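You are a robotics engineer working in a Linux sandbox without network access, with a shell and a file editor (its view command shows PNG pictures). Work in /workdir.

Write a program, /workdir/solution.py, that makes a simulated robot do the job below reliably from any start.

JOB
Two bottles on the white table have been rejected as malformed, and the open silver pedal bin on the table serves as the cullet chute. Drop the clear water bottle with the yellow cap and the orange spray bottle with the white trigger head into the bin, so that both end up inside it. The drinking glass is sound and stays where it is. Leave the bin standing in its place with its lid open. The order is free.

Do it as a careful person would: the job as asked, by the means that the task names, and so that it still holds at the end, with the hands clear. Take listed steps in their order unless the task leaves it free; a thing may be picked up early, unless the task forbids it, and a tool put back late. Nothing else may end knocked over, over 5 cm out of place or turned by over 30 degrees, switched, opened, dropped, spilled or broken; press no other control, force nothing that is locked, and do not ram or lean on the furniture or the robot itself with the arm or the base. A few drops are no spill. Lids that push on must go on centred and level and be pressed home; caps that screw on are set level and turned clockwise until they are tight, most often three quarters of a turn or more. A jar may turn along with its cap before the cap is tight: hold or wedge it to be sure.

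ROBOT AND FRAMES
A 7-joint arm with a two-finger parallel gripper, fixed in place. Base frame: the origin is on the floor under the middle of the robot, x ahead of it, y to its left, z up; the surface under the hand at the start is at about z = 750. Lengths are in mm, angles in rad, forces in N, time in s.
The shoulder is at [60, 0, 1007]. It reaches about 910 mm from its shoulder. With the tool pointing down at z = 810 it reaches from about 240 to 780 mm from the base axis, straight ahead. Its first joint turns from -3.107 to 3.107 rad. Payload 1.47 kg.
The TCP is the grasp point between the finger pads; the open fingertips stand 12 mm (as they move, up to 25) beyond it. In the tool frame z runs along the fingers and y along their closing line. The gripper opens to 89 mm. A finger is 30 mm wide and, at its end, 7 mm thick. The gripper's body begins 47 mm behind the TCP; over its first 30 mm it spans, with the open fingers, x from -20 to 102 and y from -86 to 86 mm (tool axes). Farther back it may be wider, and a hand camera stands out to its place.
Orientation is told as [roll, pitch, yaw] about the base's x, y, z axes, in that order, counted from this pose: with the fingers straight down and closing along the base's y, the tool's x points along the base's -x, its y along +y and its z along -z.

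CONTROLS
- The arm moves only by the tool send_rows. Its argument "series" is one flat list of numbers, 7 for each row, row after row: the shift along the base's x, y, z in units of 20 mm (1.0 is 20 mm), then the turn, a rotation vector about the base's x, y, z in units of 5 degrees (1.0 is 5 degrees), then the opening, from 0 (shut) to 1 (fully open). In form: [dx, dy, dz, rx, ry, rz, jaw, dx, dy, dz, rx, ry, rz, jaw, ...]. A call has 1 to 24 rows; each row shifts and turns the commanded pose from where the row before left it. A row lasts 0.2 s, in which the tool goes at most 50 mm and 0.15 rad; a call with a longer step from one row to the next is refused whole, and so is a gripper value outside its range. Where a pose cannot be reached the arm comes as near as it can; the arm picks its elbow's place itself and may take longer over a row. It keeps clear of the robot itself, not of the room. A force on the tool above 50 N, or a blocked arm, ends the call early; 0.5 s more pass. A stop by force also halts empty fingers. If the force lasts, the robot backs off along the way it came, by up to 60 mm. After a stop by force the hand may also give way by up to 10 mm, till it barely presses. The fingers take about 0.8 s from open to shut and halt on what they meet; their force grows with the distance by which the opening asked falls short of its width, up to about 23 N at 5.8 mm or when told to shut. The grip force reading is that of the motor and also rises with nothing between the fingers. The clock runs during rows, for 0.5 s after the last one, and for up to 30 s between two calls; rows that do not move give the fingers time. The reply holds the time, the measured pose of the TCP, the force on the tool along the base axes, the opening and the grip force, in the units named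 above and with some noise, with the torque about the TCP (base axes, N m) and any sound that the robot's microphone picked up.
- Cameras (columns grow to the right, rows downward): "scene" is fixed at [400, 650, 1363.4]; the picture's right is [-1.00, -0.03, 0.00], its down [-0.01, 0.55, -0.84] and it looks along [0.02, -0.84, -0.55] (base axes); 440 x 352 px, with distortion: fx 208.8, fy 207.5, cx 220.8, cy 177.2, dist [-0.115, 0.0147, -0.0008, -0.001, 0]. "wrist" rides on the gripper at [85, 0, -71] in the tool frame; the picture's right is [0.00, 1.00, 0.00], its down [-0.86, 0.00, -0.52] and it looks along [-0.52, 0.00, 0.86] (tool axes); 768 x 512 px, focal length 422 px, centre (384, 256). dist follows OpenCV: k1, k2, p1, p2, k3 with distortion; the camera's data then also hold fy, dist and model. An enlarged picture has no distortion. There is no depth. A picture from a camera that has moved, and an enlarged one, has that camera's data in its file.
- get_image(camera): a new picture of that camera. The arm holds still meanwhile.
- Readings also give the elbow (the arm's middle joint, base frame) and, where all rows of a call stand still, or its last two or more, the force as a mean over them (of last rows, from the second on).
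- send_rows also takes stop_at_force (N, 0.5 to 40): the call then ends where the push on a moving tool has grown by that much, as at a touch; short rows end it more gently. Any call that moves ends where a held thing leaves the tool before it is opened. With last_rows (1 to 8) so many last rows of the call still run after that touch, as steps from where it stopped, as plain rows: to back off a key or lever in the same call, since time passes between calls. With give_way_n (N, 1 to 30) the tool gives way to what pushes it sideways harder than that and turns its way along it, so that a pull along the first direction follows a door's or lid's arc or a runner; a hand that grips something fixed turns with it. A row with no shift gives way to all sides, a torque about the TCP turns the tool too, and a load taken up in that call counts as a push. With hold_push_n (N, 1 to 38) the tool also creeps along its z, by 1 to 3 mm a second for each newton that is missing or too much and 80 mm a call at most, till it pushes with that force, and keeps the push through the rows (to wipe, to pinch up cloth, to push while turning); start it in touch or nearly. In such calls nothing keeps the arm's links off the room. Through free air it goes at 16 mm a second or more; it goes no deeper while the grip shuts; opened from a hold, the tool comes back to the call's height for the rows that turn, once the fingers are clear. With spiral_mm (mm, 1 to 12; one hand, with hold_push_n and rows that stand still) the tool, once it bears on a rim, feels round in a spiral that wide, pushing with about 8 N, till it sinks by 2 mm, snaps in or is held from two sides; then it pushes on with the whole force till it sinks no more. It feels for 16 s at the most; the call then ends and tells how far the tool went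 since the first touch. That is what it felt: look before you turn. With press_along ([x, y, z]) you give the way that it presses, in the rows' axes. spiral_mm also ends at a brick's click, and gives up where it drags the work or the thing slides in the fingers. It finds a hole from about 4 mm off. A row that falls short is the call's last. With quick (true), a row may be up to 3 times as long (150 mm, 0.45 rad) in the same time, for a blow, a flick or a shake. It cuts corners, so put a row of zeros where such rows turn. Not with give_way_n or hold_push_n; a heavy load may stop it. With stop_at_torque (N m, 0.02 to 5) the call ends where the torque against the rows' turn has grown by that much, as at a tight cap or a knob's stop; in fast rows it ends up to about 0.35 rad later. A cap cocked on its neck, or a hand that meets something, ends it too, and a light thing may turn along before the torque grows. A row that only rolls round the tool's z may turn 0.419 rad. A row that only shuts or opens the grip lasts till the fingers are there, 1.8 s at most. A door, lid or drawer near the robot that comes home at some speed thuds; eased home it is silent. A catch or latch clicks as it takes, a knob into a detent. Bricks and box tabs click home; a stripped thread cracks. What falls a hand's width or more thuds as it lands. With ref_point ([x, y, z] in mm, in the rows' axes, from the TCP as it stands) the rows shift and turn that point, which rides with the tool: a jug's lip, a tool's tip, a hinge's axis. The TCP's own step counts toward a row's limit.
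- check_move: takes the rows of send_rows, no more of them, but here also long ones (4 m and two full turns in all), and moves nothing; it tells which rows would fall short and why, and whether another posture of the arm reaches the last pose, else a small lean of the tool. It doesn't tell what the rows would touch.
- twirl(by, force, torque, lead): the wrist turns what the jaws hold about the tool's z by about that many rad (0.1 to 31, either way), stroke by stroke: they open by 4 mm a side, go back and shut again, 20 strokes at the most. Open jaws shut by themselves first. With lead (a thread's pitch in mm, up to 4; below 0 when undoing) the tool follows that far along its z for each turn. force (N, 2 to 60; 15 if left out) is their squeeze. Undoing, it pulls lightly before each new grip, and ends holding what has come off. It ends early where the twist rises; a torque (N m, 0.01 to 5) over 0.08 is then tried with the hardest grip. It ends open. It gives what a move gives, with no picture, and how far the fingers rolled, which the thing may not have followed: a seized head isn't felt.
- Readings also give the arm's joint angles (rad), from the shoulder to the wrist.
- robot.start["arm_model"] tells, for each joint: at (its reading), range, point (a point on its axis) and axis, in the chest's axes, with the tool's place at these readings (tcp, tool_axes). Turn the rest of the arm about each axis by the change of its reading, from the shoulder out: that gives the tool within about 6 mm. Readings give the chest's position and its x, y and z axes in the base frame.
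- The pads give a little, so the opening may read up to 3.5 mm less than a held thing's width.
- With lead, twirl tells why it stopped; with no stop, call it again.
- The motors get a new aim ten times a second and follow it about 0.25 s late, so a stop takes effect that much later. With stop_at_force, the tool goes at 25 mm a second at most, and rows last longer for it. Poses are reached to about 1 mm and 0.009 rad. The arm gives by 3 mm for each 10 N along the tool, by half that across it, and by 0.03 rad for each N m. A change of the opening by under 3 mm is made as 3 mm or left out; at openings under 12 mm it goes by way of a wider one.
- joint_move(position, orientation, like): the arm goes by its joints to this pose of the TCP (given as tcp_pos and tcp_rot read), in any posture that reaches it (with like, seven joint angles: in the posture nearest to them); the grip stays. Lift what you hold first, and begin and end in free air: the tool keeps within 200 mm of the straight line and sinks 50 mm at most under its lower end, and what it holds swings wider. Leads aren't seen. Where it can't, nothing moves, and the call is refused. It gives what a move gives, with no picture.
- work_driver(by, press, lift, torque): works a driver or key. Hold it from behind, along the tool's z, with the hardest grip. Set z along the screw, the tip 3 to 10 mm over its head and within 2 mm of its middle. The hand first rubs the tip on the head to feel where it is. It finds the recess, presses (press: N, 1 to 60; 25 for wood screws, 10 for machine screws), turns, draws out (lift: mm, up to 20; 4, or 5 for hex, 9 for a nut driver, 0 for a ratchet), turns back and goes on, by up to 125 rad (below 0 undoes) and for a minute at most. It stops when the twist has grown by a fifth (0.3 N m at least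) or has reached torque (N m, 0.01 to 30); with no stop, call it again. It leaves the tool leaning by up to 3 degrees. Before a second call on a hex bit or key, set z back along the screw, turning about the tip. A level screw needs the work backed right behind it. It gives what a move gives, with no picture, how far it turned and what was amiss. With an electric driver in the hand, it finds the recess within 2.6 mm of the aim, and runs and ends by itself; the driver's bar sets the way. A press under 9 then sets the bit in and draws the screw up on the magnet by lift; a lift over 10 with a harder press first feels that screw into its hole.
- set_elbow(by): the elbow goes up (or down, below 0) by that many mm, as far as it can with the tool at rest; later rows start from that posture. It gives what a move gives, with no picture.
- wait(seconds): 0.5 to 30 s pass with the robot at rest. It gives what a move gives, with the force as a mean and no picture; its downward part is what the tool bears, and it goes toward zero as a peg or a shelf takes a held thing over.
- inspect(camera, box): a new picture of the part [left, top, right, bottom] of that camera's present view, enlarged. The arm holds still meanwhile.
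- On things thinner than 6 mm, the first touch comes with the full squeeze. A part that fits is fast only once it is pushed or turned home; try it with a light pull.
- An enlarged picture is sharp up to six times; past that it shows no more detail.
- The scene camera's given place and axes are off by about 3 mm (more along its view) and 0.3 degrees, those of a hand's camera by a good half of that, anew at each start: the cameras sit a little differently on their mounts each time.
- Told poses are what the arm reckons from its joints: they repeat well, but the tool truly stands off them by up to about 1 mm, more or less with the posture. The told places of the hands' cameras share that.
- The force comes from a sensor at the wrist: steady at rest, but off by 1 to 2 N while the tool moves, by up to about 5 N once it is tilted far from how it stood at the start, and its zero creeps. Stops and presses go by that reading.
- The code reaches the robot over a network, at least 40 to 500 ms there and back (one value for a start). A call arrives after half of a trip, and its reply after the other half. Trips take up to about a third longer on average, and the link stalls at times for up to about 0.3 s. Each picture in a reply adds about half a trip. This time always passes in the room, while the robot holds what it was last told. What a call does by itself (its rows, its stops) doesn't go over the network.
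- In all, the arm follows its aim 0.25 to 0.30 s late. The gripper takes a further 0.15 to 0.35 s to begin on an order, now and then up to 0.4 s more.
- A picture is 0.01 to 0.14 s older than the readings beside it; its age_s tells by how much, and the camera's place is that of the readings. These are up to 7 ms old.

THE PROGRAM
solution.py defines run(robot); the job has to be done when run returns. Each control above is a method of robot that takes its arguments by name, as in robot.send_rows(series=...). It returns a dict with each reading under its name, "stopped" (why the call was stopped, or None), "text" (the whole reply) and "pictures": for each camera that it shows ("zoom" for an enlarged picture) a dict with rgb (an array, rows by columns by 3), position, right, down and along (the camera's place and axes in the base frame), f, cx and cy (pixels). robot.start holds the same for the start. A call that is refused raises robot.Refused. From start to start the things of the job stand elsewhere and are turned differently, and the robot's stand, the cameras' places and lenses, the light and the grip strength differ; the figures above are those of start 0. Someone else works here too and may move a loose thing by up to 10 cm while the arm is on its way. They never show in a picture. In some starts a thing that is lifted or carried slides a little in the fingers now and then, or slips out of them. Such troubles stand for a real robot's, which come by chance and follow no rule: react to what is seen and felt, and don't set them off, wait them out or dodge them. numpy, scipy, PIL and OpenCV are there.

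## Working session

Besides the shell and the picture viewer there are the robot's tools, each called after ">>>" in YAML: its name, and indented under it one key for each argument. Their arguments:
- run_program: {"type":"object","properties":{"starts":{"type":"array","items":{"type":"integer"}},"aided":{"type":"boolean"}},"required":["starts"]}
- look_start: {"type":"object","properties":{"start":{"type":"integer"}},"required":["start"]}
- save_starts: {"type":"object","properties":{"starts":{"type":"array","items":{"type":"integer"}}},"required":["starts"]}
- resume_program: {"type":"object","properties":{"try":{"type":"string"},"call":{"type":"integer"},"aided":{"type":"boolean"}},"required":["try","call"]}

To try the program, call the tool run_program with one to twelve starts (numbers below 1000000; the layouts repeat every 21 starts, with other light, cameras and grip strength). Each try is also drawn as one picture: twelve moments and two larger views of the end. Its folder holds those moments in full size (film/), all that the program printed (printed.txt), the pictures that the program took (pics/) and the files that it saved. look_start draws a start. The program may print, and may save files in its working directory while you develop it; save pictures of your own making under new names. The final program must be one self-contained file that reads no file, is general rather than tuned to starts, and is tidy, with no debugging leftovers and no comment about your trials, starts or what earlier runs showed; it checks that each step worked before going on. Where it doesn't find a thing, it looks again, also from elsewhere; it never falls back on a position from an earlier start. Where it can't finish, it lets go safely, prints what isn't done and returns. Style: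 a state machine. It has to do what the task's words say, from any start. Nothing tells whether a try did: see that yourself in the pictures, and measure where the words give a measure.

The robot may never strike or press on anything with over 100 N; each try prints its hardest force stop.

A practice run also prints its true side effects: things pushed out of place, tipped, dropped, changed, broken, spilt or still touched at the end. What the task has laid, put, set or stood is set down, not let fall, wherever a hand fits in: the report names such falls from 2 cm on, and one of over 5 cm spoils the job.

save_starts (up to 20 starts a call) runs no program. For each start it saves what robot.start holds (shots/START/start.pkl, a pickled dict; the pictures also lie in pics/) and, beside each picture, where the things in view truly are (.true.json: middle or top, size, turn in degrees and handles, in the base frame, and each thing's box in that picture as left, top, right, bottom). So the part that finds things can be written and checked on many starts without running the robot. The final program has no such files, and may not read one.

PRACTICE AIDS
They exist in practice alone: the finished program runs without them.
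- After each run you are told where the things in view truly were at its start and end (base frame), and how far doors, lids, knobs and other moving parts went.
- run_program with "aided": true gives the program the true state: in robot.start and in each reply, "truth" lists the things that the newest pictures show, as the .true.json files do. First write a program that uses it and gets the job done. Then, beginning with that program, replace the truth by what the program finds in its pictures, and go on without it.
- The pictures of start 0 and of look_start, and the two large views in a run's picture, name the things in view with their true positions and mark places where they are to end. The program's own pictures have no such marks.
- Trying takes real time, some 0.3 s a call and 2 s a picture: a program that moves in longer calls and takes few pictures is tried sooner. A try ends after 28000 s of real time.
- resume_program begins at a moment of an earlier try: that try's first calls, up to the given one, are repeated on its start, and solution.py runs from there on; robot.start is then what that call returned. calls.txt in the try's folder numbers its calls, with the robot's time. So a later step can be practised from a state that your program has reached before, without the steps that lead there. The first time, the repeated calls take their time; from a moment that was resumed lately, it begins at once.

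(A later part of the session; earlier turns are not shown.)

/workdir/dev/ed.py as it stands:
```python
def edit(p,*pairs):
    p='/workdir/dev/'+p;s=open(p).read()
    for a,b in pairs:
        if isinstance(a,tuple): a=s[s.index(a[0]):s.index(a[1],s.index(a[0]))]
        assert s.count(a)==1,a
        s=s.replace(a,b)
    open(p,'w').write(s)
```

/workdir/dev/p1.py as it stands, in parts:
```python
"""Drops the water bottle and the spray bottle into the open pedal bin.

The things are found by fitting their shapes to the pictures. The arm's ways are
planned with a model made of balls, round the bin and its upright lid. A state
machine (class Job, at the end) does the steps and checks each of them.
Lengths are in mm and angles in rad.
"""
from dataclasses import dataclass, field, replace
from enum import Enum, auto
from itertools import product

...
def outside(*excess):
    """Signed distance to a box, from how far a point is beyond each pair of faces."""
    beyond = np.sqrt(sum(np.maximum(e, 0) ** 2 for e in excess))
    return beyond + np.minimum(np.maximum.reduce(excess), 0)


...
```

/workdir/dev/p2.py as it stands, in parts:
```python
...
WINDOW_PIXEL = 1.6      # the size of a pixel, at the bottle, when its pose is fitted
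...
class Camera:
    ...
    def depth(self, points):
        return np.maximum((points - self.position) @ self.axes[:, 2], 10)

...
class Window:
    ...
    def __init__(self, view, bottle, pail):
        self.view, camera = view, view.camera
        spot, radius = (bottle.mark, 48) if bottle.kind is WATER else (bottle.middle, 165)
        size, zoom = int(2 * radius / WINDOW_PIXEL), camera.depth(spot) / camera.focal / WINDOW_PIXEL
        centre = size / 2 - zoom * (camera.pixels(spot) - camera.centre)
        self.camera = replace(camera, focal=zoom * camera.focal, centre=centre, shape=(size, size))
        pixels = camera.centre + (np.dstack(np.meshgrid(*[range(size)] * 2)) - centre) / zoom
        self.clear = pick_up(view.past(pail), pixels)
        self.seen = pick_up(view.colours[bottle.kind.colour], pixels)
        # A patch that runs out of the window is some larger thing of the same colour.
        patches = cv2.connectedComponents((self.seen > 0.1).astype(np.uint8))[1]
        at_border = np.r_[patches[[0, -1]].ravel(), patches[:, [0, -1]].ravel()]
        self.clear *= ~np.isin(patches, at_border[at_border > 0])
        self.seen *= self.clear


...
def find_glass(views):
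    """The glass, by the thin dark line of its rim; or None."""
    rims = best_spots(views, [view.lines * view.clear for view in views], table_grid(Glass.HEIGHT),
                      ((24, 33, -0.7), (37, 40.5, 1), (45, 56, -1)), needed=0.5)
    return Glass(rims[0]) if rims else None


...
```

```bash
cd /workdir && cat dev/p3.py
```

```text
# --------------------------------------------------------------------- robot

class Blocked(Exception):
    """A move was refused or stopped."""


class Slipped(Exception):
    """The held bottle has left the fingers."""


class Driver:
    """Moves the arm, watches the grip and takes the pictures."""
    JOINT_STEP = 0.6    # longer joint moves may end in another posture

    def __init__(self, robot):
        self.robot, self.reading, self.arm = robot, robot.start, Arm(robot.start)
        self.hold = None
        self.trail = []
        self.white, self.offset = None, 0.0

    @property
    def posture(self):
        return np.array(self.reading["joint angles"])

    @property
    def point(self):
        return np.array(self.reading["tcp_pos"])

    @property
    def axes(self):
        return Rotation.from_euler("xyz", self.reading["tcp_rot"]).as_matrix() @ TOOL_DOWN

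    @property
    def width(self):
        return self.reading["grip_width"]

    def underside(self):
        """The height of the lowest of the held bottle's balls."""
        balls = moved_balls(self.hold.balls, self.point, self.axes)
        return (balls[:, 2] - balls[:, 3]).min()

    def call(self, control, **arguments):
        """Runs a control and tells whether it ran to its end."""
        try:
            self.reading = control(**arguments)
        except self.robot.Refused as refusal:
            raise Blocked(f"refused: {refusal}") from refusal
        stop = self.reading["stopped"] or ""
        if self.hold and (self.width < 10 or "left the tool" in stop):
            raise Slipped
        return not stop

    def step_to(self, posture):
        (point,), (axes,) = self.arm.tool(posture)
        angles = Rotation.from_matrix(axes @ TOOL_DOWN).as_euler("xyz")
        if not self.call(self.robot.joint_move, position=point.tolist(),
                         orientation=angles.tolist(), like=posture.tolist()):
            raise Blocked(self.reading["stopped"])

    def follow(self, route):
        for start, end in zip(route, route[1:]):
            steps = int(np.ceil(np.abs(end - start).max() / self.JOINT_STEP))
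            for posture in np.linspace(start, end, steps + 1)[1:]:
                self.trail.append(self.posture)
                self.step_to(posture)

    def retrace(self):
        """Goes back through the postures that the arm has passed since it took hold."""
        while self.trail:
            self.step_to(self.trail[-1])
            self.trail.pop()

    def travel(self, space, goal):
        """Goes to a posture, if a free way leads there; tells whether one does."""
        route, _ = plan_route(space, self.posture, goal)
        if route is not None:
            self.follow(route)
        return route is not None

    def slide(self, point, opening, axes=None, touch=None):
        """Goes straight to a pose, or until a touch of that many N; tells whether it got there."""
        shift = point - self.point
        turn = np.zeros(3) if axes is None else Rotation.from_matrix(axes @ self.axes.T).as_rotvec()
        rows = min(int(max(length(shift) / 22, length(turn) / 0.1)) + 1, 24)
        row = np.r_[shift / 20 / rows, np.degrees(turn) / 5 / rows, opening / Arm.FULL_OPENING]
        guard = {"stop_at_force": touch} if touch else {}
        return self.call(self.robot.send_rows, series=row.tolist() * rows, **guard)

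    def move(self, point, opening, axes=None):
        """Goes straight to a pose, where nothing should be in the way."""
        if not self.slide(point, opening, axes):
            raise Blocked(self.reading["stopped"])

    def set_jaws(self, opening):
        self.call(self.robot.send_rows, series=[0.0] * 6 + [opening / Arm.FULL_OPENING])

    def let_go(self, opening=Arm.FULL_OPENING):
        self.hold = None
        self.set_jaws(opening)

    def wait(self, seconds):
        self.call(self.robot.wait, seconds=seconds)

    def shoot(self):
        """A picture, with the fingers that hide a part of it."""
        finger = np.vstack([block((-17, 17), (-2, 9), (15 + 13 * bool(self.hold),)),
                            block((-17, 17), (-2, 22), (-35,))]) + [0, self.width / 2, 0]
        fingers = [finger * [1, side, 1] @ self.axes.T + self.point for side in (1, -1)]
        return self.robot.get_image(camera="wrist")["pictures"]["wrist"], fingers

    def look(self):
        picture, fingers = self.shoot()
        return View(picture, self.white, fingers, self.offset)

    def look_from(self, space, postures):
        """Views from the postures that can be reached. The first few calibrate the camera."""
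        shots = []
        for posture in postures:
            if self.travel(space, posture):
                shots.append(self.shoot())
        if self.white is None and shots:
            pictures = [picture for picture, _ in shots]
            self.white = white_of(pictures)
            told = (pictures[-1]["position"] - self.point) @ self.axes[:, 1]
            self.offset = np.clip(camera_offset(pictures) - told, -5, 5)
        return [View(picture, self.white, fingers, self.offset) for picture, fingers in shots]


# ----------------------------------------------------------------------- job

class State(Enum):
    RISE = auto()
    SURVEY = auto()
    CHOOSE = auto()
    AIM = auto()
    GRIP = auto()
    CARRY = auto()
    LOWER = auto()
    WITHDRAW = auto()
    CHECK = auto()
    TAKE_BACK = auto()
    SET_DOWN = auto()
    CHECK_GLASS = auto()
    RETURN_GLASS = auto()
    PARK = auto()
    END = auto()


class Job:
    """Each state is a method of the same name, which returns the next state."""
    # Sweeps over the table: the camera's radius and height over the shoulder, the radius
    # that it looks at, and the directions. The later ones are for when a thing is missing.
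    SWEEPS = ((290, 580, 520, np.linspace(-0.95, 0.95, 5)),
              (440, 520, 680, np.linspace(-1.3, 1.3, 8)),
              (250, 540, 380, np.linspace(-1.7, 1.7, 8)))
    MOST_ATTEMPTS = 20      # for each bottle
    MOST_BLOCKS = 5
    MOST_RETURNS = 2        # of the glass

    def __init__(self, robot):
        self.driver = Driver(robot)
        self.arm = self.driver.arm
        self.undone = {WATER: "it was not found", SPRAY: "it was not found"}
        self.failed_grasps = {WATER: [], SPRAY: []}
        self.blocks = self.returns = 0
        self.bin = self.table = self.glass = self.glass_home = None
        self.bottles, self.contents = {}, NO_BALLS
        self.toppled = False
        self.plan = None

    def run(self):
        state = State.RISE
        while state is not State.END:
            try:
                state = getattr(self, state.name.lower())()
            except Slipped:
                self.driver.hold = None
                state = self.setback("it slipped out of the fingers", State.WITHDRAW)
            except Blocked as reason:
                state = self.after_block(state, reason)
        for kind, reason in self.undone.items():
            print(f"Not done: the {kind.name} was not seen inside the bin; {reason}.")
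        if not self.undone:
            print("Done: both bottles are in the bin.")

    def setback(self, reason, state):
        kind = self.plan.bottle.kind
        print(f"Setback with the {kind.name}: {reason}.")
        self.undone[kind] = reason
        self.failed_grasps[kind].append(self.plan.pick.grasp)
        return state

    def after_block(self, state, reason):
        print(f"Blocked in {state.name}: {reason}")
        self.blocks += 1
        if state in (State.PARK, State.SET_DOWN):
            return State.END
        if state is State.TAKE_BACK:
            return State.SET_DOWN
        if state is State.WITHDRAW:
            return State.CHECK
        if state in (State.AIM, State.GRIP, State.CARRY, State.LOWER):
            return self.setback("the arm was blocked",
                                State.TAKE_BACK if self.driver.hold else State.SURVEY)
        return State.SURVEY

    def space(self, without=None):
        """The room for the arm. Until a bottle has toppled, it stays above the glass's height."""
        things = [thing.balls for thing in (self.glass, *self.bottles.values())
                  if thing and thing is not without]
        return Space(self.arm, self.bin, self.table, np.vstack([NO_BALLS, *things]),
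                     floor=TABLE_Z + (0 if self.toppled else Glass.HEIGHT))

    def look_at(self, target, eyes, count):
        space = self.space()
        return self.driver.look_from(
            space, plan_views(space, self.driver.posture, target, eyes, count))

    def look_closely(self, target):
        return self.look_at(target, target + rings((130, 380), (230, 400), (330, 380), count=10), 3)

    def lookouts(self, radius, height, reach, directions):
        postures, shoulder = [self.driver.posture], self.arm.shoulder
        for direction in directions:
            target = np.r_[shoulder[:2], TABLE_Z + 100] + reach * heading(direction)
            eyes = [shoulder + r * heading(direction) + z * UP
                    for r in (radius, radius + 40) for z in (height, height - 30)]
            postures += plan_views(self.space(), postures[-1], target, eyes, 1)
        return postures[1:]

    def locate(self, kind, views):
        """Finds a bottle. A fallen one may lie in any way, so closer views of it are added."""
        bottle = find_bottle(kind, views, self.bin)
        if bottle and not bottle.standing:
            views += self.look_closely(bottle.middle)
            bottle = find_bottle(kind, views, self.bin)
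            self.toppled = True
        return bottle

    def back_off(self):
        driver = self.driver
        driver.let_go()
        driver.move(driver.point - STANDOFF * driver.axes[:, 2], Arm.FULL_OPENING)

    def rise(self):
        """Draws the hand in and up, above anything that stands on the table."""
        direction = np.clip(self.arm.azimuth(self.driver.point), -0.8, 0.8)
        self.driver.move(self.arm.shoulder + 170 * heading(direction) + 372 * UP, Arm.FULL_OPENING)
        return State.SURVEY

    def survey(self):
        """Finds the bin, the glass and the bottles that are still to go in."""
        if self.blocks > self.MOST_BLOCKS:
            self.undone = dict.fromkeys(self.undone, "the arm was blocked too often")
            return State.PARK
        earlier, found = [], {}
        for *sweep, directions in self.SWEEPS:
            order = -1 if self.arm.azimuth(self.driver.point) > 0 else 1
            latest = self.driver.look_from(self.space(), self.lookouts(*sweep, directions[::order]))
            if not latest:
                continue
            views, earlier = earlier + latest, latest
            self.bin = find_bin(views) or self.bin
            if self.bin:
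                self.table = find_table(views, self.bin)
                found = {kind: found.get(kind) or self.locate(kind, views) for kind in self.undone}
                self.glass = find_glass(views) or self.glass
                if self.glass and all(found.values()):
                    break
        self.bottles = {kind: bottle for kind, bottle in found.items() if bottle}
        if not self.toppled:
            self.glass_home = self.glass
        if not self.bin:
            self.undone = dict.fromkeys(self.undone, "the bin was not found")
        return State.CHOOSE

    def choose(self):
        """The water bottle goes first where it can: if knocked, it would roll away."""
        for kind, bottle in self.bottles.items():
            failed = self.failed_grasps[kind]
            if len(failed) < self.MOST_ATTEMPTS:
                self.plan = plan_bottle(self.space(without=bottle), bottle, self.contents, failed)
                if self.plan:
                    return State.AIM
                self.undone[kind] = "the arm has no safe way to take it"
        return State.CHECK_GLASS if self.toppled and self.glass_home else State.PARK

    def aim(self):
        """Comes up to the bottle, sees that it is still there, and corrects the grasp."""
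        bottle, pick = self.plan.bottle, self.plan.pick
        views = []
        for posture in (pick.hover, pick.before):
            if not self.driver.travel(self.space(), posture):
                return self.setback("no free way leads to it", State.CHOOSE)
            views.append(self.driver.look())
            if bottle_moved(views[-1], bottle, self.bin) or bin_moved(views[-1], self.bin):
                return self.setback("things were no longer where they had been seen", State.SURVEY)
        self.plan.bottle = fitted(bottle, windows_on(bottle, views, self.bin))
        pick.grasp = carried_along(pick.grasp, bottle, self.plan.bottle)
        return State.GRIP

    def grip(self):
        """Feels its way round the bottle, looks once more, and shuts the fingers."""
        driver, grasp = self.driver, self.plan.pick.grasp
        driver.move(grasp.point - (STANDOFF - 10) * grasp.axes[:, 2], Arm.FULL_OPENING, grasp.axes)
        driver.slide(grasp.point, Arm.FULL_OPENING, grasp.axes, touch=7)
        if length(driver.point - grasp.point) > 8:
            trouble = "the fingers met something on their way"
        elif bottle_moved(driver.look(), self.plan.bottle, self.bin):
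            trouble = "it was not between the fingers"
        else:
            driver.set_jaws(0)
            if abs(driver.width - grasp.hold.width) < 7:
                driver.hold, driver.trail = grasp.hold, []
                return State.CARRY
            trouble = "the fingers did not close on it as they should"
        self.back_off()
        return self.setback(trouble, State.SURVEY)

    def carry(self):
        """Lifts the bottle, brings it over the opening and sees that the bin is still there."""
        driver = self.driver
        driver.move(self.plan.pick.grasp.point + LIFT * UP, 0)
        for leg in zip(self.plan.route, self.plan.route[1:]):
            if abs(driver.width - driver.hold.width) > 12:
                return self.setback("it slid too far in the fingers", State.TAKE_BACK)
            driver.follow(leg)
        if bin_moved(driver.look(), self.bin):
            return self.setback("the bin was no longer where it had been seen", State.TAKE_BACK)
        return State.LOWER

    def lower(self):
        """Lowers the bottle until it touches down or the hand can go no deeper, and lets go."""
        driver, hold = self.driver, self.driver.hold
        (point,), (axes,) = self.arm.tool(self.plan.drop.way[-1])
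        driver.trail.append(driver.posture)
        arrived = driver.slide(point, 0, axes, touch=4)
        if not arrived and driver.underside() > self.bin.mouth[2] - 25:
            return self.setback("it met something at the bin's rim", State.TAKE_BACK)
        driver.let_go(hold.release_opening)
        self.undone[self.plan.bottle.kind] = "it was let go in the bin"
        return State.WITHDRAW

    def withdraw(self):
        """Lets the bottle come to rest, and draws the empty hand out of the bin if it is in it."""
        driver = self.driver
        driver.wait(1.5)
        offset = driver.point - self.bin.mouth
        if length(offset[:2]) < Bin.OUTER and offset[2] < 75:
            driver.move(driver.point + (75 - offset[2]) * UP, driver.width)
        driver.let_go()
        return State.CHECK

    def check(self):
        """Looks into the bin for the bottle, and notes the room that it takes up."""
        kind = self.plan.bottle.kind
        for eyes in (rings((45, 200), (45, 260), (60, 340), count=8), rings((90, 200), (90, 280))):
            views = self.look_at(self.bin.foot + 120 * UP, self.bin.mouth + eyes, 2)
            if seen_inside(kind, views, self.bin):
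                break
        else:
            return State.SURVEY
        top = find_top(kind, views, self.bin)
        if top is not None:
            self.contents = balls_in_bin(kind, top, self.bin)
            if top[2] > self.bin.mouth[2]:
                print(f"The {kind.name} is in the bin, but its top stands above the rim.")
        del self.undone[kind], self.bottles[kind]
        return State.CHOOSE if len(self.bottles) == len(self.undone) else State.SURVEY

    def take_back(self):
        """Brings the held bottle back over the place where it was taken."""
        self.driver.retrace()
        return State.SET_DOWN

    def set_down(self):
        """Lowers the held bottle until something bears it, and only then lets go."""
        driver = self.driver
        depth = driver.underside() - TABLE_Z + 30
        if driver.slide(driver.point - depth * UP, 0, touch=4):
            return self.setback("it is still held, as nothing is under it to bear it", State.END)
        self.back_off()
        return State.SURVEY

    def check_glass(self):
        """Sees whether a toppling bottle has pushed the glass out of its place."""
        glass = find_glass(self.look_closely(self.glass.mouth))
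        if glass is None:
            print("Not done: the glass was not seen upright after a bottle had toppled.")
            return State.PARK
        self.glass = glass
        shift = length(glass.mouth - self.glass_home.mouth)
        if shift < 42:
            return State.PARK
        if shift < 200 and self.returns < self.MOST_RETURNS:
            return State.RETURN_GLASS
        print(f"Not done: the glass stands {shift:.0f} mm from its place.")
        return State.PARK

    def return_glass(self):
        """Takes the glass by its wall, just off the table, and sets it down where it stood."""
        driver, opening = self.driver, 36.0
        self.returns += 1
        space = replace(self.space(without=self.glass), opening=opening)
        picks = plan_picks(space, rim_grasps(self.glass))
        pick = min(picks, key=lambda pick: pick.cost, default=None)
        if pick and driver.travel(self.space(), pick.before):
            driver.set_jaws(opening)
            if driver.slide(pick.grasp.point, opening, pick.grasp.axes, touch=4):
                goal = driver.point + self.glass_home.mouth - self.glass.mouth
                driver.set_jaws(0)
                driver.slide(driver.point + 8 * UP, 0)
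                driver.slide(goal + 8 * UP, 0, touch=5)
                driver.slide(driver.point - 8 * UP, 0, touch=6)
                driver.let_go(opening)
            driver.move(driver.point + STANDOFF * UP, opening)
        return State.CHECK_GLASS

    def park(self):
        """Leaves the hand high up and clear of everything."""
        *sweep, directions = self.SWEEPS[0]
        direction = np.clip(self.arm.azimuth(self.driver.point), directions[0], directions[-1])
        for posture in self.lookouts(*sweep, [direction]):
            self.driver.travel(self.space(), posture)
        return State.END


def run(robot):
    Job(robot).run()
```

```bash
cd /workdir && sed -n 360,470p dev/p1.py; cat dev/h_glass.py; cat dev/tr.py; cat dev/ed.py
```

```text
        half, ahead = opening / 2, 13 * (1 - (opening / self.FULL_OPENING) ** 2)
        finger = np.array(
            [[x, half + 5, ahead + z, 12] for x in (-7, 7) for z in (3, -14)]
            + [[0, half + 14, ahead - 34, 19], [0, 44 + 0.74 * half, -38 - half / 2, 15]])
        return np.vstack([self.HAND_BALLS, finger, finger * [1, -1, 1, 1]])

    def balls(self, postures, tool_balls):
        """Centres and radii of the links' balls, followed by those that ride with the tool."""
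        places, axes = self.frames(postures)
        groups = [(link, self.LINK_BALLS[self.LINK_BALLS[:, 0] == link, 1:4])
                  for link in range(1, 6)] + [(7, tool_balls[:, :3])]
        centres = [places[:, link, None] + local @ axes[:, link].transpose(0, 2, 1)
                   for link, local in groups]
        return np.concatenate(centres, 1), np.r_[self.LINK_BALLS[:, 4], tool_balls[:, 3]]


# ------------------------------------------------------------------ planning

NO_BALLS = np.zeros((0, 4))
MARGIN = 14.0       # the least room that a plan leaves to anything
COMFORT = 50.0      # the room that it leaves where it can
STANDOFF = 75.0     # the straight last stretch to a grasp
LIFT = 130.0        # the straight first stretch with a bottle, to above the glass
CAUTION = 20.0      # how much the hazard of a fall counts against a way's length
HALT = 0.4          # how much a halt counts, as a way of the joints
SWIVELS = (0.0, -0.9, 0.9)


@dataclass(eq=False)
class Hold:
    """How a bottle sits in the shut hand."""
    balls: np.ndarray   # in the tool frame
    width: float
    lean: float         # the tool's lean at which the bottle's axis is vertical
    hanging: bool       # held by its top, so that it has to stay vertical

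    @property
    def up(self):
        return tool_axes(0, self.lean)[2]

    @property
    def release_opening(self):
        return min(self.width + 36, Arm.FULL_OPENING)

    def clears_hand(self):
        apart = length(Arm.HAND_BALLS[:, None, :3] - self.balls[:, :3])
        return (apart - Arm.HAND_BALLS[:, 3:] - self.balls[:, 3]).min() > -4

    def sagging(self, overhang):
        """With room for the bottle to turn between the pads, if its weight is beside them."""
        turn = Rotation.from_euler("y", np.clip(overhang / 30, -0.45, 0.45)).as_matrix()
        return replace(self, balls=np.vstack([self.balls, moved_balls(self.balls, 0, turn)]))


@dataclass(eq=False)
class Grasp:
    point: np.ndarray
    axes: np.ndarray
    hold: Hold
    cost: float

    def resembles(self, other):
        return length(self.point - other.point) < 14 and np.abs(self.axes - other.axes).max() < 0.15


@dataclass(eq=False)
class Space:
    """What the arm, with its load, has to keep clear of."""
    arm: Arm
    bin: Bin = None
    table: Table = None
    things: np.ndarray = field(default_factory=NO_BALLS.copy)
    opening: float = Arm.FULL_OPENING
    hold: Hold = None
    floor: float = TABLE_Z + Glass.HEIGHT
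    into_bin: bool = False

    def clearance(self, postures):
        postures = np.atleast_2d(postures)
        return np.concatenate([self.least_room(postures[i:i + 1500])
                               for i in range(0, max(len(postures), 1), 1500)])

    def least_room(self, postures):
        load = self.hold.balls if self.hold else NO_BALLS
        centres, radii = self.arm.balls(
            postures, np.vstack([self.arm.hand_balls(self.opening), load]))
        x, y, z = np.moveaxis(centres - self.arm.shoulder, -1, 0)
        spread = np.hypot(x, y)
        mast = np.hypot(x + 165, y - 172) - 45
        mast_head = np.sqrt((x + 125) ** 2 + (y - 150) ** 2 + (z - 550) ** 2) - 105
        if self.bin:
            tall = self.bin.distance(centres, self.into_bin)
        else:
            tall = outside(265 - spread, -x, centres[..., 2] - TABLE_Z - 620)
        room = np.minimum.reduce([mast, mast_head, tall, centres[..., 2] - self.floor])
        for ball in self.things:
            room = np.minimum(room, length(centres - ball[:3]) - ball[3])
        far = np.s_[:, np.argmax(Arm.LINK_BALLS[:, 0] == 5):]
        room[far] = np.minimum(room[far], outside(spread[far] - 135, z[far] - 70))
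        for near in range(7):
            room[far] = np.minimum(
                room[far], length(centres[far] - centres[:, near, None]) - radii[near])
        return (room - radii).min(1)

    def hazard(self, points):
        """How likely a bottle that fell here would leave the table, hit a thing or get too far."""
        inset, flat = self.table.inset(points), points[:, :2]
        nearest = length(flat[:, None] - self.things[:, :2]).min(1, initial=np.inf)
        chance = (0.5 * ramp(inset, 230, 40) + 0.5 * ramp(inset, 50, 0)
                  + 0.25 * ramp(nearest, 320, 80) + 0.3 * ramp(length(flat), 650, 900))
        return chance * ramp(length(flat - self.bin.foot[:2]), 70, 120)
def HOOK(job):
    """Pretends that the glass had stood 60 mm away."""
    old=job.choose;done=[]
    def choose():
        if not job.undone and not done:
            done.append(1);job.toppled=True
            c=[job.glass.mouth+60*heading(a) for a in np.random.default_rng(int(job.glass.mouth[0])).uniform(0,7,3)]
            job.glass_home=Glass(c[np.argmax(job.table.inset(np.array(c)))])
        return old()
    job.choose=choose

# ---- development tracing
import pickle,time
np.set_printoptions(precision=1,suppress=True,linewidth=200)
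class Spy:
    def __init__(s,robot): s.r=robot;s.log=[('start',{k:v for k,v in robot.start.items() if k!='pictures'})];s.start=robot.start;s.Refused=robot.Refused;s.phase=''
    def __getattr__(s,n):
        def f(**kw):
            r=getattr(s.r,n)(**kw);s.log.append((kw['camera']+':'+s.phase if n=='get_image' else n+'@'+s.phase,{k:v for k,v in r.items() if k!='pictures'}));return r
        return f
def run(robot):
    spy=Spy(robot);job=Job(spy);notes=open('notes.txt','w')
    def wrap(name):
        f=getattr(job,name)
        def g():
            spy.phase=name;t=time.process_time();DBG.clear()
            try: return f()
            finally:
                d=job.driver;x=''
                if name=='survey' and job.bin: x=(job.bin.foot,round(np.degrees(job.bin.hinge)-90),[(k.name,b.at([8.3*(k is SPRAY),0,112 if k is SPRAY else 106]),np.degrees(np.arccos(np.clip(b.axes[2],-1,1)))) for k,b in job.bottles.items()],job.glass and job.glass.mouth[:2])
                if name=='check_glass': x=job.glass.mouth,job.glass_home.mouth
                if name=='choose' and job.plan: g_=job.plan.pick.grasp;x=(job.plan.bottle.kind.name,g_.point,np.degrees(np.arccos(-g_.axes[2,2])).round(),g_.hold.width,round(job.plan.pick.cost,1),len(job.plan.route),len(job.plan.drop.way))
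                print(name,len(spy.log)-1,d.reading['clock'],'cpu',round(time.process_time()-t,1),d.point,d.width,x,DBG,file=notes,flush=True)
        setattr(job,name,g)
    for st in State:
        if st is not State.END: wrap(st.name.lower())
    HOOK(job)
    try: job.run()
    finally: pickle.dump(spy.log,open('log.pkl','wb'))
def HOOK(job): pass
def edit(p,*pairs):
    p='/workdir/dev/'+p;s=open(p).read()
    for a,b in pairs:
        if isinstance(a,tuple): a=s[s.index(a[0]):s.index(a[1],s.index(a[0]))]
        assert s.count(a)==1,a
        s=s.replace(a,b)
    open(p,'w').write(s)
```

>>> run_program:
  starts: [71]

```text
start 71: the program ran to its end; ended at 162 s after 95 calls; force stops 0; side effects: tumbler was pushed out of place; picture: runs/020_start71/film.png
truly, at the start (base frame, mm): water bottle middle [469.0, 324.0, 856.0], turned 41.0 degrees; pedal bin middle [476.0, -152.0, 922.0], turned -89.0 degrees; small spray bottle middle [536.0, 609.0, 862.0], turned 130.0 degrees; pedal bin lid middle [624.0, -149.0, 1224.0], turned to 94.0 degrees (shut 0.0, open 94.0); lid middle [469.0, 324.0, 960.0], turned 41.0 degrees
truly, at the end (base frame, mm): pedal bin middle [476.0, -152.0, 922.0], turned -89.0 degrees; small spray bottle middle [476.0, -151.0, 831.0], turned 48.0 degrees
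truly, parts that move: pedal bin lid turns from 0 (shut) to 94 (open) degrees: 94 at the start, 94 to 94 on the way, 94 at the end; small spray bottle trigger turns from 0 (shut) to 20 (open) degrees: -0 at the start, -0 to -0 on the way, -0 at the end; pedal turns from 0 (shut) to 6 (open) degrees: -0 at the start, -0 to -0 on the way, -0 at the end; left notepad cover turns from 0 (shut) to 182 (open) degrees: -0 at the start, -0 to -0 on the way, -0 at the end; right notepad cover turns from 0 (shut) to 182 (open) degrees: -0 at the start, -0 to -0 on the way, -0 at the end
Done: both bottles are in the bin.
```

```bash
cd /workdir && cat runs/020_start71/notes.txt | cut -c1-220; ls runs | tail -5
```

```text
rise 1 2.2 cpu 0.0 [ 226.2   34.2 1378.3] 88.8  {}
survey 15 15.9 cpu 4.3 [ 240.9 -253.7 1447.7] 88.8 (array([ 478.4, -152.3,  750. ]), -90, [('water bottle', array([471.4, 323.9, 856. ]), array([90., 90.,  0.])), ('spray bottle', array([539.7, 612. , 862. ]), array([90.
choose 15 15.9 cpu 10.4 [ 240.9 -253.7 1447.7] 88.8 ('water bottle', array([471.4, 323.9, 957. ]), np.float64(30.0), 31, np.float64(0.0), 4, 7) {}
aim 20 36.0 cpu 0.2 [ 444.6  297.6 1022.6] 88.8  {}
grip 24 43.0 cpu 0.1 [470.6 325.  956.8] 31.2  {}
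carry 30 53.0 cpu 0.1 [ 497.   -92.  1345.9] 30.7  {}
lower 32 63.3 cpu 0.0 [ 498.8  -94.1 1166.4] 67.2  {}
withdraw 35 67.7 cpu 0.0 [ 498.7  -94.  1169.9] 88.8  {}
check 40 71.7 cpu 0.3 [ 396.5 -180.1 1333.3] 88.8  {'a': [856, 736]}
choose 40 71.7 cpu 6.2 [ 396.5 -180.1 1333.3] 88.8 ('spray bottle', array([537.2, 603.1, 962. ]), np.float64(60.0), 24, np.float64(3.8), 4, 7) {}
aim 46 84.3 cpu 0.3 [549.5 539.6 999.2] 88.8  {}
grip 50 91.0 cpu 0.1 [532.7 604.3 961.6] 24.0  {}
carry 56 99.2 cpu 0.1 [ 490.8 -215.8 1346.7] 24.0  {}
lower 58 109.5 cpu 0.0 [ 490.8 -216.9 1167.5] 59.5  {}
withdraw 61 113.9 cpu 0.0 [ 490.6 -217.1 1169.6] 88.8  {}
check 67 120.1 cpu 0.9 [ 400.9  -96.6 1332.5] 88.8  {'a': [19399, 7097]}
choose 67 120.1 cpu 0.0 [ 400.9  -96.6 1332.5] 88.8 ('spray bottle', array([532.7, 603.8, 962. ]), np.float64(60.0), 24, np.float64(3.8), 4, 7) {}
check_glass 75 129.5 cpu 0.4 [ 793.6  228.8 1111.9] 88.8 (array([702.5, 552.5, 842. ]), array([666.5, 502. , 842. ])) {}
return_glass 85 149.3 cpu 0.2 [636.4 525.3 921.8] 36.0  {}
check_glass 93 158.1 cpu 0.4 [ 368.6  537.9 1112.1] 36.0 (array([665. , 507.5, 842. ]), array([666.5, 502. , 842. ])) {}
park 95 162.3 cpu 0.0 [ 241.5  252.8 1447.8] 36.0  {}
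019_start58
019_start63
019_start66
019_start71
020_start71
```

View /workdir/runs/020_start71/film.png

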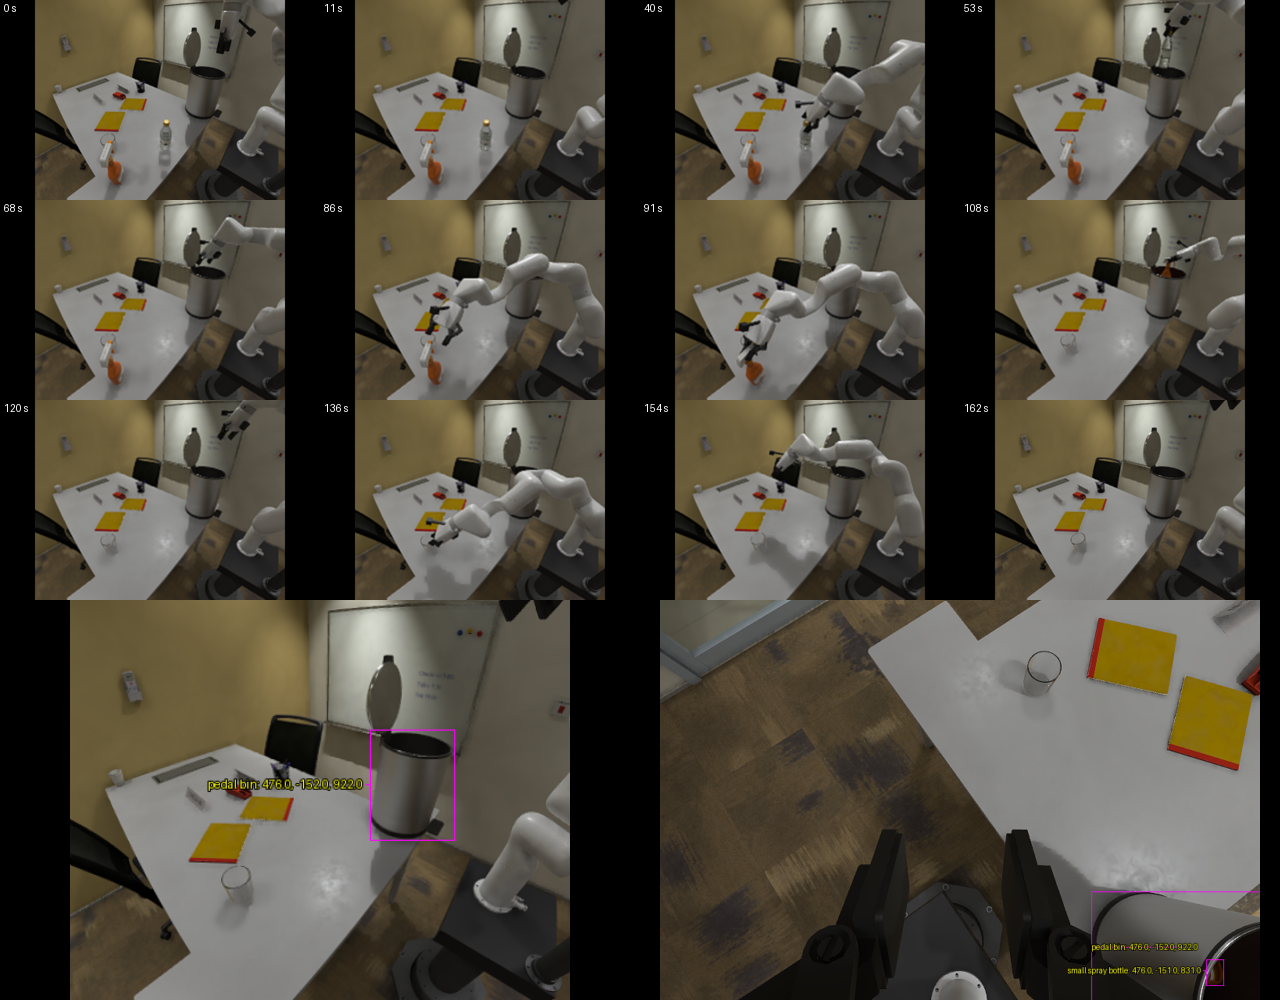

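```bash
cd /workdir/dev && cp p1.py p1_bak.py && cp p2.py p2_dbg.py && cp p3.py p3_bak.py && python3 - <<'E'
import re
from ed import edit
s=open('p2.py').read()
s='\n'.join(l for l in s.split('\n') if 'DBG' not in l).rstrip()+'\n'
open('p2.py','w').write(s)
edit('p1.py',
(('"""Drops the water bottle','from dataclasses'),'''"""Drops the water bottle and the spray bottle into the open pedal bin.

The things are found by fitting their shapes to the pictures. The arm's ways are
planned with a model made of balls, round the bin and its upright lid. A state
machine (class Job, at the end) does the steps and checks each of them. A bottle
that was moved or has slipped is looked for again and taken anew. The glass is
touched only to put it back, if a toppling bottle has pushed it away.
Lengths are in mm and angles in rad.
"""
'''),
('''        mast = np.hypot(x + 165''','''        # A mast with a thick head rises from the robot's stand, behind the arm and to its left.
        mast = np.hypot(x + 165'''),
('''        else:
            tall = outside(265''','''        else:   # until the bin is found, it may stand anywhere ahead
            tall = outside(265'''),
('''        far = np.s_[''','''        # The wrist and the hand also keep clear of the arm's foot and of its first links.
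        far = np.s_['''),
)
E
cat > fin.sh <<'E'
cd /workdir/dev
python3 - <<'P'
parts=[open(f).read().strip('\n') for f in ('p1.py','p2.py','p3.py')]
open('../solution.py','w').write('\n\n\n'.join(parts)+'\n')
P
python3 -m py_compile ../solution.py
E
sed -i 's/^import pickle,time/import pickle,time\nDBG={}/' tr.py
bash fin.sh; cd ..; awk 'length>100{print FILENAME": "FNR": "length}' solution.py; grep -n "DBG\|open(\|pickle\|truth" solution.py; python3 -m pyflakes solution.py; python3 -m pycodestyle --max-line-length=100 solution.py | head
python3 - <<'E'
import ast,re,collections
src=open('/workdir/solution.py').read()
t=ast.parse(src)
words=collections.Counter(re.findall(r'[A-Za-z_][A-Za-z_0-9]*',re.sub(r'""".*?"""|#.*','',src,flags=0)))
names=set()
for n in ast.walk(t):
    if isinstance(n,(ast.FunctionDef,ast.ClassDef)): names.add(n.name)
    elif isinstance(n,ast.Name) and isinstance(n.ctx,ast.Store): names.add(n.id)
    elif isinstance(n,ast.Attribute) and isinstance(n.ctx,ast.Store): names.add(n.attr)
    elif isinstance(n,ast.alias): names.add(n.asname or n.name)
    elif isinstance(n,ast.arg): names.add(n.arg)
print([n for n in names if words[n]<2])
# unused locals / args
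for f in ast.walk(t):
    if isinstance(f,ast.FunctionDef):
        st={n.id for n in ast.walk(f) if isinstance(n,ast.Name) and isinstance(n.ctx,ast.Store)}|{a.arg for a in f.args.args}
        ld={n.id for n in ast.walk(f) if isinstance(n,ast.Name) and isinstance(n.ctx,ast.Load)}
        u=st-ld-{'_','self'}
        if u: print(f.name,u)
E
grep -n -i "start\b\|trial\|earlier\|tested\|tried" solution.py | grep "#\|\"\"\""
```

```text
solution.py: 907: 101
['aim', 'choose', 'park', 'check', 'take_back', 'set_down', 'return_glass', 'survey', 'withdraw', 'grip', 'check_glass']
646:    """Postures that lead from start to goal with the joints moving evenly, and their cost."""
python3.13: No module named pyflakes
python3.13: No module named pycodestyle
```

```bash
cd /workdir/dev && python3 - <<'E'
from ed import edit
edit('p2.py',('''        size, zoom = int(2 * radius / WINDOW_PIXEL), camera.depth(spot) / camera.focal / WINDOW_PIXEL
''','''        size = int(2 * radius / WINDOW_PIXEL)
        zoom = camera.depth(spot) / camera.focal / WINDOW_PIXEL
'''))
E
bash fin.sh; cd ..; awk 'length>100' solution.py; python3 -c "
import solution as s
print(s.find_glass([]))"; wc -l solution.py; md5sum solution.py; tail -5 solution.py
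```

```text
None
1557 solution.py
2e8b458294170671faa1891d2de5d69d  solution.py
        return State.END


def run(robot):
    Job(robot).run()
```

>>> run_program:
  starts: [68,69,70,72,73,74,75,76,77,78,79,80]

```text
start 68: the program ran to its end; ended at 156 s after 71 calls; force stops 0; side effects: none; picture: runs/021_start68/film.png
truly, at the start (base frame, mm): water bottle middle [504.0, 89.0, 856.0], turned 48.0 degrees; pedal bin middle [453.0, -121.0, 922.0], turned 176.0 degrees; small spray bottle middle [497.0, 362.0, 862.0], turned -79.0 degrees; pedal bin lid middle [444.0, -269.0, 1224.0], turned to 94.0 degrees (shut 0.0, open 94.0); lid middle [504.0, 89.0, 960.0], turned 48.0 degrees
truly, at the end (base frame, mm): water bottle middle [506.0, -159.0, 880.0], turned 87.0 degrees; pedal bin middle [453.0, -121.0, 922.0], turned 176.0 degrees; small spray bottle middle [404.0, -124.0, 886.0], turned 106.0 degrees; pedal bin lid middle [444.0, -269.0, 1224.0], turned to 94.0 degrees (shut 0.0, open 94.0)
truly, parts that move: pedal bin lid turns from 0 (shut) to 94 (open) degrees: 94 at the start, 94 to 94 on the way, 94 at the end; small spray bottle trigger turns from 0 (shut) to 20 (open) degrees: -0 at the start, -0 to -0 on the way, -0 at the end; pedal turns from 0 (shut) to 6 (open) degrees: -0 at the start, -0 to -0 on the way, -0 at the end
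Done: both bottles are in the bin.

start 69: the program ran to its end; ended at 120 s after 68 calls; force stops 0; side effects: none; picture: runs/021_start69/film.png
truly, at the start (base frame, mm): water bottle middle [432.0, 489.0, 856.0], turned -84.0 degrees; pedal bin middle [555.0, 72.0, 922.0], turned -9.0 degrees; small spray bottle middle [525.0, 298.0, 862.0], turned 103.0 degrees; pedal bin lid middle [579.0, 218.0, 1224.0], turned to 94.0 degrees (shut 0.0, open 94.0)
truly, at the end (base frame, mm): water bottle middle [544.0, 9.0, 880.0], turned -121.0 degrees; pedal bin middle [555.0, 72.0, 922.0], turned -9.0 degrees; small spray bottle middle [530.0, 113.0, 886.0], turned -150.0 degrees; pedal bin lid middle [579.0, 218.0, 1224.0], turned to 94.0 degrees (shut 0.0, open 94.0)
truly, parts that move: pedal bin lid turns from 0 (shut) to 94 (open) degrees: 94 at the start, 94 to 94 on the way, 94 at the end; small spray bottle trigger turns from 0 (shut) to 20 (open) degrees: -0 at the start, -0 to -0 on the way, -0 at the end; pedal turns from 0 (shut) to 6 (open) degrees: -0 at the start, -0 to -0 on the way, -0 at the end
Done: both bottles are in the bin.

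start 70: the program ran to its end; ended at 111 s after 66 calls; force stops 0; side effects: none; picture: runs/021_start70/film.png
truly, at the start (base frame, mm): water bottle middle [555.0, 221.0, 856.0], turned -2.0 degrees; pedal bin middle [552.0, -38.0, 922.0], turned -174.0 degrees; small spray bottle middle [498.0, 368.0, 862.0], turned -51.0 degrees; pedal bin lid middle [568.0, -185.0, 1224.0], turned to 94.0 degrees (shut 0.0, open 94.0); lid middle [555.0, 221.0, 960.0], turned -2.0 degrees
truly, at the end (base frame, mm): water bottle middle [507.0, -1.0, 880.0], turned -26.0 degrees; pedal bin middle [552.0, -38.0, 922.0], turned -174.0 degrees; small spray bottle middle [604.0, -38.0, 886.0], turned -62.0 degrees; pedal bin lid middle [568.0, -185.0, 1224.0], turned to 94.0 degrees (shut 0.0, open 94.0)
truly, parts that move: pedal bin lid turns from 0 (shut) to 94 (open) degrees: 94 at the start, 94 to 94 on the way, 94 at the end; small spray bottle trigger turns from 0 (shut) to 20 (open) degrees: -0 at the start, -0 to -0 on the way, -0 at the end; pedal turns from 0 (shut) to 6 (open) degrees: -0 at the start, -0 to -0 on the way, -0 at the end; left notepad cover turns from 0 (shut) to 182 (open) degrees: -0 at the start, -0 to -0 on the way, -0 at the end
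Done: both bottles are in the bin.

start 72: the program ran to its end; ended at 180 s after 74 calls; force stops 0; side effects: none; picture: runs/021_start72/film.png
truly, at the start (base frame, mm): water bottle middle [401.0, 676.0, 856.0], turned -109.0 degrees; pedal bin middle [555.0, -12.0, 922.0], turned 23.0 degrees; small spray bottle middle [442.0, 567.0, 862.0], turned 151.0 degrees; pedal bin lid middle [498.0, 124.0, 1224.0], turned to 94.0 degrees (shut 0.0, open 94.0)
truly, at the end (base frame, mm): water bottle middle [506.0, -47.0, 880.0], turned 174.0 degrees; pedal bin middle [555.0, -12.0, 922.0], turned 23.0 degrees; small spray bottle middle [624.0, -37.0, 886.0], turned -116.0 degrees; pedal bin lid middle [498.0, 124.0, 1224.0], turned to 94.0 degrees (shut 0.0, open 94.0)
truly, parts that move: pedal bin lid turns from 0 (shut) to 94 (open) degrees: 94 at the start, 94 to 94 on the way, 94 at the end; pedal turns from 0 (shut) to 6 (open) degrees: -0 at the start, -0 to -0 on the way, -0 at the end; small spray bottle trigger turns from 0 (shut) to 20 (open) degrees: -0 at the start, -0 to -0 on the way, -0 at the end
Done: both bottles are in the bin.

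start 73: the program ran to its end; ended at 120 s after 72 calls; force stops 0; side effects: none; picture: runs/021_start73/film.png
truly, at the start (base frame, mm): water bottle middle [464.0, 198.0, 856.0], turned -55.0 degrees; pedal bin middle [582.0, -72.0, 922.0], turned -74.0 degrees; small spray bottle middle [492.0, 429.0, 862.0], turned 153.0 degrees; pedal bin lid middle [724.0, -31.0, 1224.0], turned to 94.0 degrees (shut 0.0, open 94.0)
truly, at the end (base frame, mm): water bottle middle [583.0, -85.0, 806.0], turned -73.0 degrees; pedal bin middle [582.0, -72.0, 922.0], turned -74.0 degrees; small spray bottle middle [605.0, -13.0, 886.0], turned 176.0 degrees; pedal bin lid middle [724.0, -31.0, 1224.0], turned to 94.0 degrees (shut 0.0, open 94.0)
truly, parts that move: pedal bin lid turns from 0 (shut) to 94 (open) degrees: 94 at the start, 94 to 94 on the way, 94 at the end; small spray bottle trigger turns from 0 (shut) to 20 (open) degrees: -0 at the start, -0 to -0 on the way, -0 at the end; pedal turns from 0 (shut) to 6 (open) degrees: -0 at the start, -0 to -0 on the way, -0 at the end
Done: both bottles are in the bin.

start 74: the program ran to its end; ended at 233 s after 123 calls; force stops 0; side effects: none; picture: runs/021_start74/film.png
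truly, at the start (base frame, mm): water bottle middle [351.0, 147.0, 856.0], turned 69.0 degrees; pedal bin middle [542.0, -389.0, 922.0], turned 7.0 degrees; small spray bottle middle [453.0, 430.0, 862.0], turned 179.0 degrees; lid middle [351.0, 147.0, 960.0], turned 69.0 degrees
truly, at the end (base frame, mm): water bottle middle [494.0, -428.0, 880.0], turned -67.0 degrees; pedal bin middle [542.0, -389.0, 922.0], turned 7.0 degrees; small spray bottle middle [602.0, -355.0, 887.0], turned -162.0 degrees; pedal bin lid middle [523.0, -242.0, 1224.0], turned to 94.0 degrees (shut 0.0, open 94.0)
truly, parts that move: pedal bin lid turns from 0 (shut) to 94 (open) degrees: 94 at the start, 94 to 94 on the way, 94 at the end; small spray bottle trigger turns from 0 (shut) to 20 (open) degrees: -0 at the start, -0 to -0 on the way, -0 at the end; pedal turns from 0 (shut) to 6 (open) degrees: -0 at the start, -0 to -0 on the way, -0 at the end
Setback with the spray bottle: it slipped out of the fingers.
Done: both bottles are in the bin.

start 75: the program ran to its end; ended at 130 s after 69 calls; force stops 0; side effects: none; picture: runs/021_start75/film.png
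truly, at the start (base frame, mm): water bottle middle [476.0, 82.0, 856.0], turned 25.0 degrees; pedal bin middle [489.0, -215.0, 922.0], turned -79.0 degrees; small spray bottle middle [429.0, 452.0, 862.0], turned 164.0 degrees; pedal bin lid middle [634.0, -186.0, 1224.0], turned to 94.0 degrees (shut 0.0, open 94.0); lid middle [476.0, 82.0, 960.0], turned 25.0 degrees
truly, at the end (base frame, mm): water bottle middle [430.0, -212.0, 880.0], turned 26.0 degrees; pedal bin middle [489.0, -215.0, 922.0], turned -79.0 degrees; small spray bottle middle [570.0, -186.0, 886.0], turned 106.0 degrees; pedal bin lid middle [634.0, -186.0, 1224.0], turned to 94.0 degrees (shut 0.0, open 94.0)
truly, parts that move: pedal bin lid turns from 0 (shut) to 94 (open) degrees: 94 at the start, 94 to 94 on the way, 94 at the end; small spray bottle trigger turns from 0 (shut) to 20 (open) degrees: -0 at the start, -0 to -0 on the way, -0 at the end; pedal turns from 0 (shut) to 6 (open) degrees: -0 at the start, -0 to -0 on the way, -0 at the end
Done: both bottles are in the bin.

start 76: the program ran to its end; ended at 117 s after 71 calls; force stops 0; side effects: none; picture: runs/021_start76/film.png
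truly, at the start (base frame, mm): water bottle middle [557.0, 553.0, 856.0], turned 172.0 degrees; pedal bin middle [541.0, 28.0, 922.0], turned -40.0 degrees; small spray bottle middle [442.0, 539.0, 862.0], turned 135.0 degrees; pedal bin lid middle [636.0, 141.0, 1224.0], turned to 94.0 degrees (shut 0.0, open 94.0)
truly, at the end (base frame, mm): water bottle middle [483.0, 30.0, 877.0], turned 130.0 degrees; pedal bin middle [541.0, 28.0, 922.0], turned -40.0 degrees; small spray bottle middle [545.0, 28.0, 833.0], turned 26.0 degrees; pedal bin lid middle [637.0, 141.0, 1224.0], turned to 94.0 degrees (shut 0.0, open 94.0)
truly, parts that move: pedal bin lid turns from 0 (shut) to 94 (open) degrees: 94 at the start, 94 to 94 on the way, 94 at the end; small spray bottle trigger turns from 0 (shut) to 20 (open) degrees: -0 at the start, -0 to -0 on the way, -0 at the end; left notepad cover turns from 0 (shut) to 182 (open) degrees: -0 at the start, -0 to -0 on the way, -0 at the end; pedal turns from 0 (shut) to 6 (open) degrees: -0 at the start, -0 to -0 on the way, -0 at the end
Done: both bottles are in the bin.

start 77: the program ran to its end; ended at 103 s after 63 calls; force stops 0; side effects: none; picture: runs/021_start77/film.png
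truly, at the start (base frame, mm): water bottle middle [432.0, 253.0, 856.0], turned 80.0 degrees; pedal bin middle [546.0, -26.0, 922.0], turned -64.0 degrees; small spray bottle middle [539.0, 387.0, 862.0], turned 36.0 degrees; pedal bin lid middle [679.0, 38.0, 1224.0], turned to 94.0 degrees (shut 0.0, open 94.0); lid middle [432.0, 253.0, 960.0], turned 80.0 degrees
truly, at the end (base frame, mm): water bottle middle [484.0, -28.0, 880.0], turned 94.0 degrees; pedal bin middle [546.0, -26.0, 922.0], turned -64.0 degrees; small spray bottle middle [545.0, -26.0, 819.0], turned -25.0 degrees; pedal bin lid middle [679.0, 38.0, 1224.0], turned to 94.0 degrees (shut 0.0, open 94.0)
truly, parts that move: pedal bin lid turns from 0 (shut) to 94 (open) degrees: 94 at the start, 94 to 94 on the way, 94 at the end; small spray bottle trigger turns from 0 (shut) to 20 (open) degrees: -0 at the start, -0 to -0 on the way, -0 at the end; pedal turns from 0 (shut) to 6 (open) degrees: -0 at the start, -0 to -0 on the way, -0 at the end; left notepad cover turns from 0 (shut) to 182 (open) degrees: -0 at the start, -0 to -0 on the way, -0 at the end
Done: both bottles are in the bin.

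start 78: the program ran to its end; ended at 121 s after 70 calls; force stops 0; side effects: none; picture: runs/021_start78/film.png
truly, at the start (base frame, mm): water bottle middle [515.0, 271.0, 856.0], turned 94.0 degrees; pedal bin middle [571.0, 1.0, 922.0], turned 70.0 degrees; small spray bottle middle [561.0, 482.0, 862.0], turned 154.0 degrees; pedal bin lid middle [432.0, 51.0, 1224.0], turned to 94.0 degrees (shut 0.0, open 94.0)
truly, at the end (base frame, mm): water bottle middle [590.0, -57.0, 880.0], turned 164.0 degrees; pedal bin middle [571.0, 1.0, 922.0], turned 70.0 degrees; small spray bottle middle [628.0, 27.0, 886.0], turned 125.0 degrees; pedal bin lid middle [432.0, 51.0, 1224.0], turned to 94.0 degrees (shut 0.0, open 94.0)
truly, parts that move: pedal bin lid turns from 0 (shut) to 94 (open) degrees: 94 at the start, 94 to 94 on the way, 94 at the end; small spray bottle trigger turns from 0 (shut) to 20 (open) degrees: -0 at the start, -0 to -0 on the way, -0 at the end; pedal turns from 0 (shut) to 6 (open) degrees: -0 at the start, -0 to -0 on the way, -0 at the end; left notepad cover turns from 0 (shut) to 182 (open) degrees: -0 at the start, -0 to -0 on the way, -0 at the end
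Done: both bottles are in the bin.

start 79: the program ran to its end; ended at 189 s after 73 calls; force stops 0; side effects: none; picture: runs/021_start79/film.png
truly, at the start (base frame, mm): water bottle middle [439.0, -7.0, 856.0], turned 86.0 degrees; pedal bin middle [420.0, -277.0, 922.0], turned 11.0 degrees; small spray bottle middle [365.0, 265.0, 862.0], turned 168.0 degrees; pedal bin lid middle [392.0, -132.0, 1224.0], turned to 94.0 degrees (shut 0.0, open 94.0); lid middle [439.0, -7.0, 960.0], turned 86.0 degrees; small spray bottle trigger middle [395.0, 259.0, 930.0], turned to -0.0 degrees (shut 0.0, open 20.0)
truly, at the end (base frame, mm): water bottle middle [372.0, -313.0, 880.0], turned 151.0 degrees; pedal bin middle [420.0, -277.0, 922.0], turned 11.0 degrees; small spray bottle middle [488.0, -254.0, 887.0], turned 169.0 degrees; pedal bin lid middle [392.0, -132.0, 1224.0], turned to 94.0 degrees (shut 0.0, open 94.0)
truly, parts that move: pedal bin lid turns from 0 (shut) to 94 (open) degrees: 94 at the start, 94 to 94 on the way, 94 at the end; small spray bottle trigger turns from 0 (shut) to 20 (open) degrees: -0 at the start, -0 to -0 on the way, -0 at the end; left notepad cover turns from 0 (shut) to 182 (open) degrees: -0 at the start, -0 to -0 on the way, -0 at the end; pedal turns from 0 (shut) to 6 (open) degrees: -0 at the start, -0 to -0 on the way, -0 at the end
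Done: both bottles are in the bin.

start 80: the program ran to its end; ended at 139 s after 70 calls; force stops 0; side effects: none; picture: runs/021_start80/film.png
truly, at the start (base frame, mm): water bottle middle [500.0, 184.0, 856.0], turned 84.0 degrees; pedal bin middle [524.0, -31.0, 922.0], turned 169.0 degrees; small spray bottle middle [671.0, 421.0, 862.0], turned -170.0 degrees; lid middle [500.0, 184.0, 960.0], turned 84.0 degrees; pedal bin lid middle [496.0, -176.0, 1224.0], turned to 94.0 degrees (shut 0.0, open 94.0)
truly, at the end (base frame, mm): water bottle middle [507.0, 27.0, 880.0], turned 93.0 degrees; pedal bin middle [524.0, -31.0, 922.0], turned 169.0 degrees; small spray bottle middle [523.0, -99.0, 886.0], turned 142.0 degrees; pedal bin lid middle [496.0, -176.0, 1224.0], turned to 94.0 degrees (shut 0.0, open 94.0)
truly, parts that move: pedal bin lid turns from 0 (shut) to 94 (open) degrees: 94 at the start, 94 to 94 on the way, 94 at the end; pedal turns from 0 (shut) to 6 (open) degrees: -0 at the start, -0 to -0 on the way, -0 at the end; small spray bottle trigger turns from 0 (shut) to 20 (open) degrees: -0 at the start, -0 to -0 on the way, -0 at the end; left notepad cover turns from 0 (shut) to 182 (open) degrees: -0 at the start, -0 to -0 on the way, -0 at the end
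Done: both bottles are in the bin.
```

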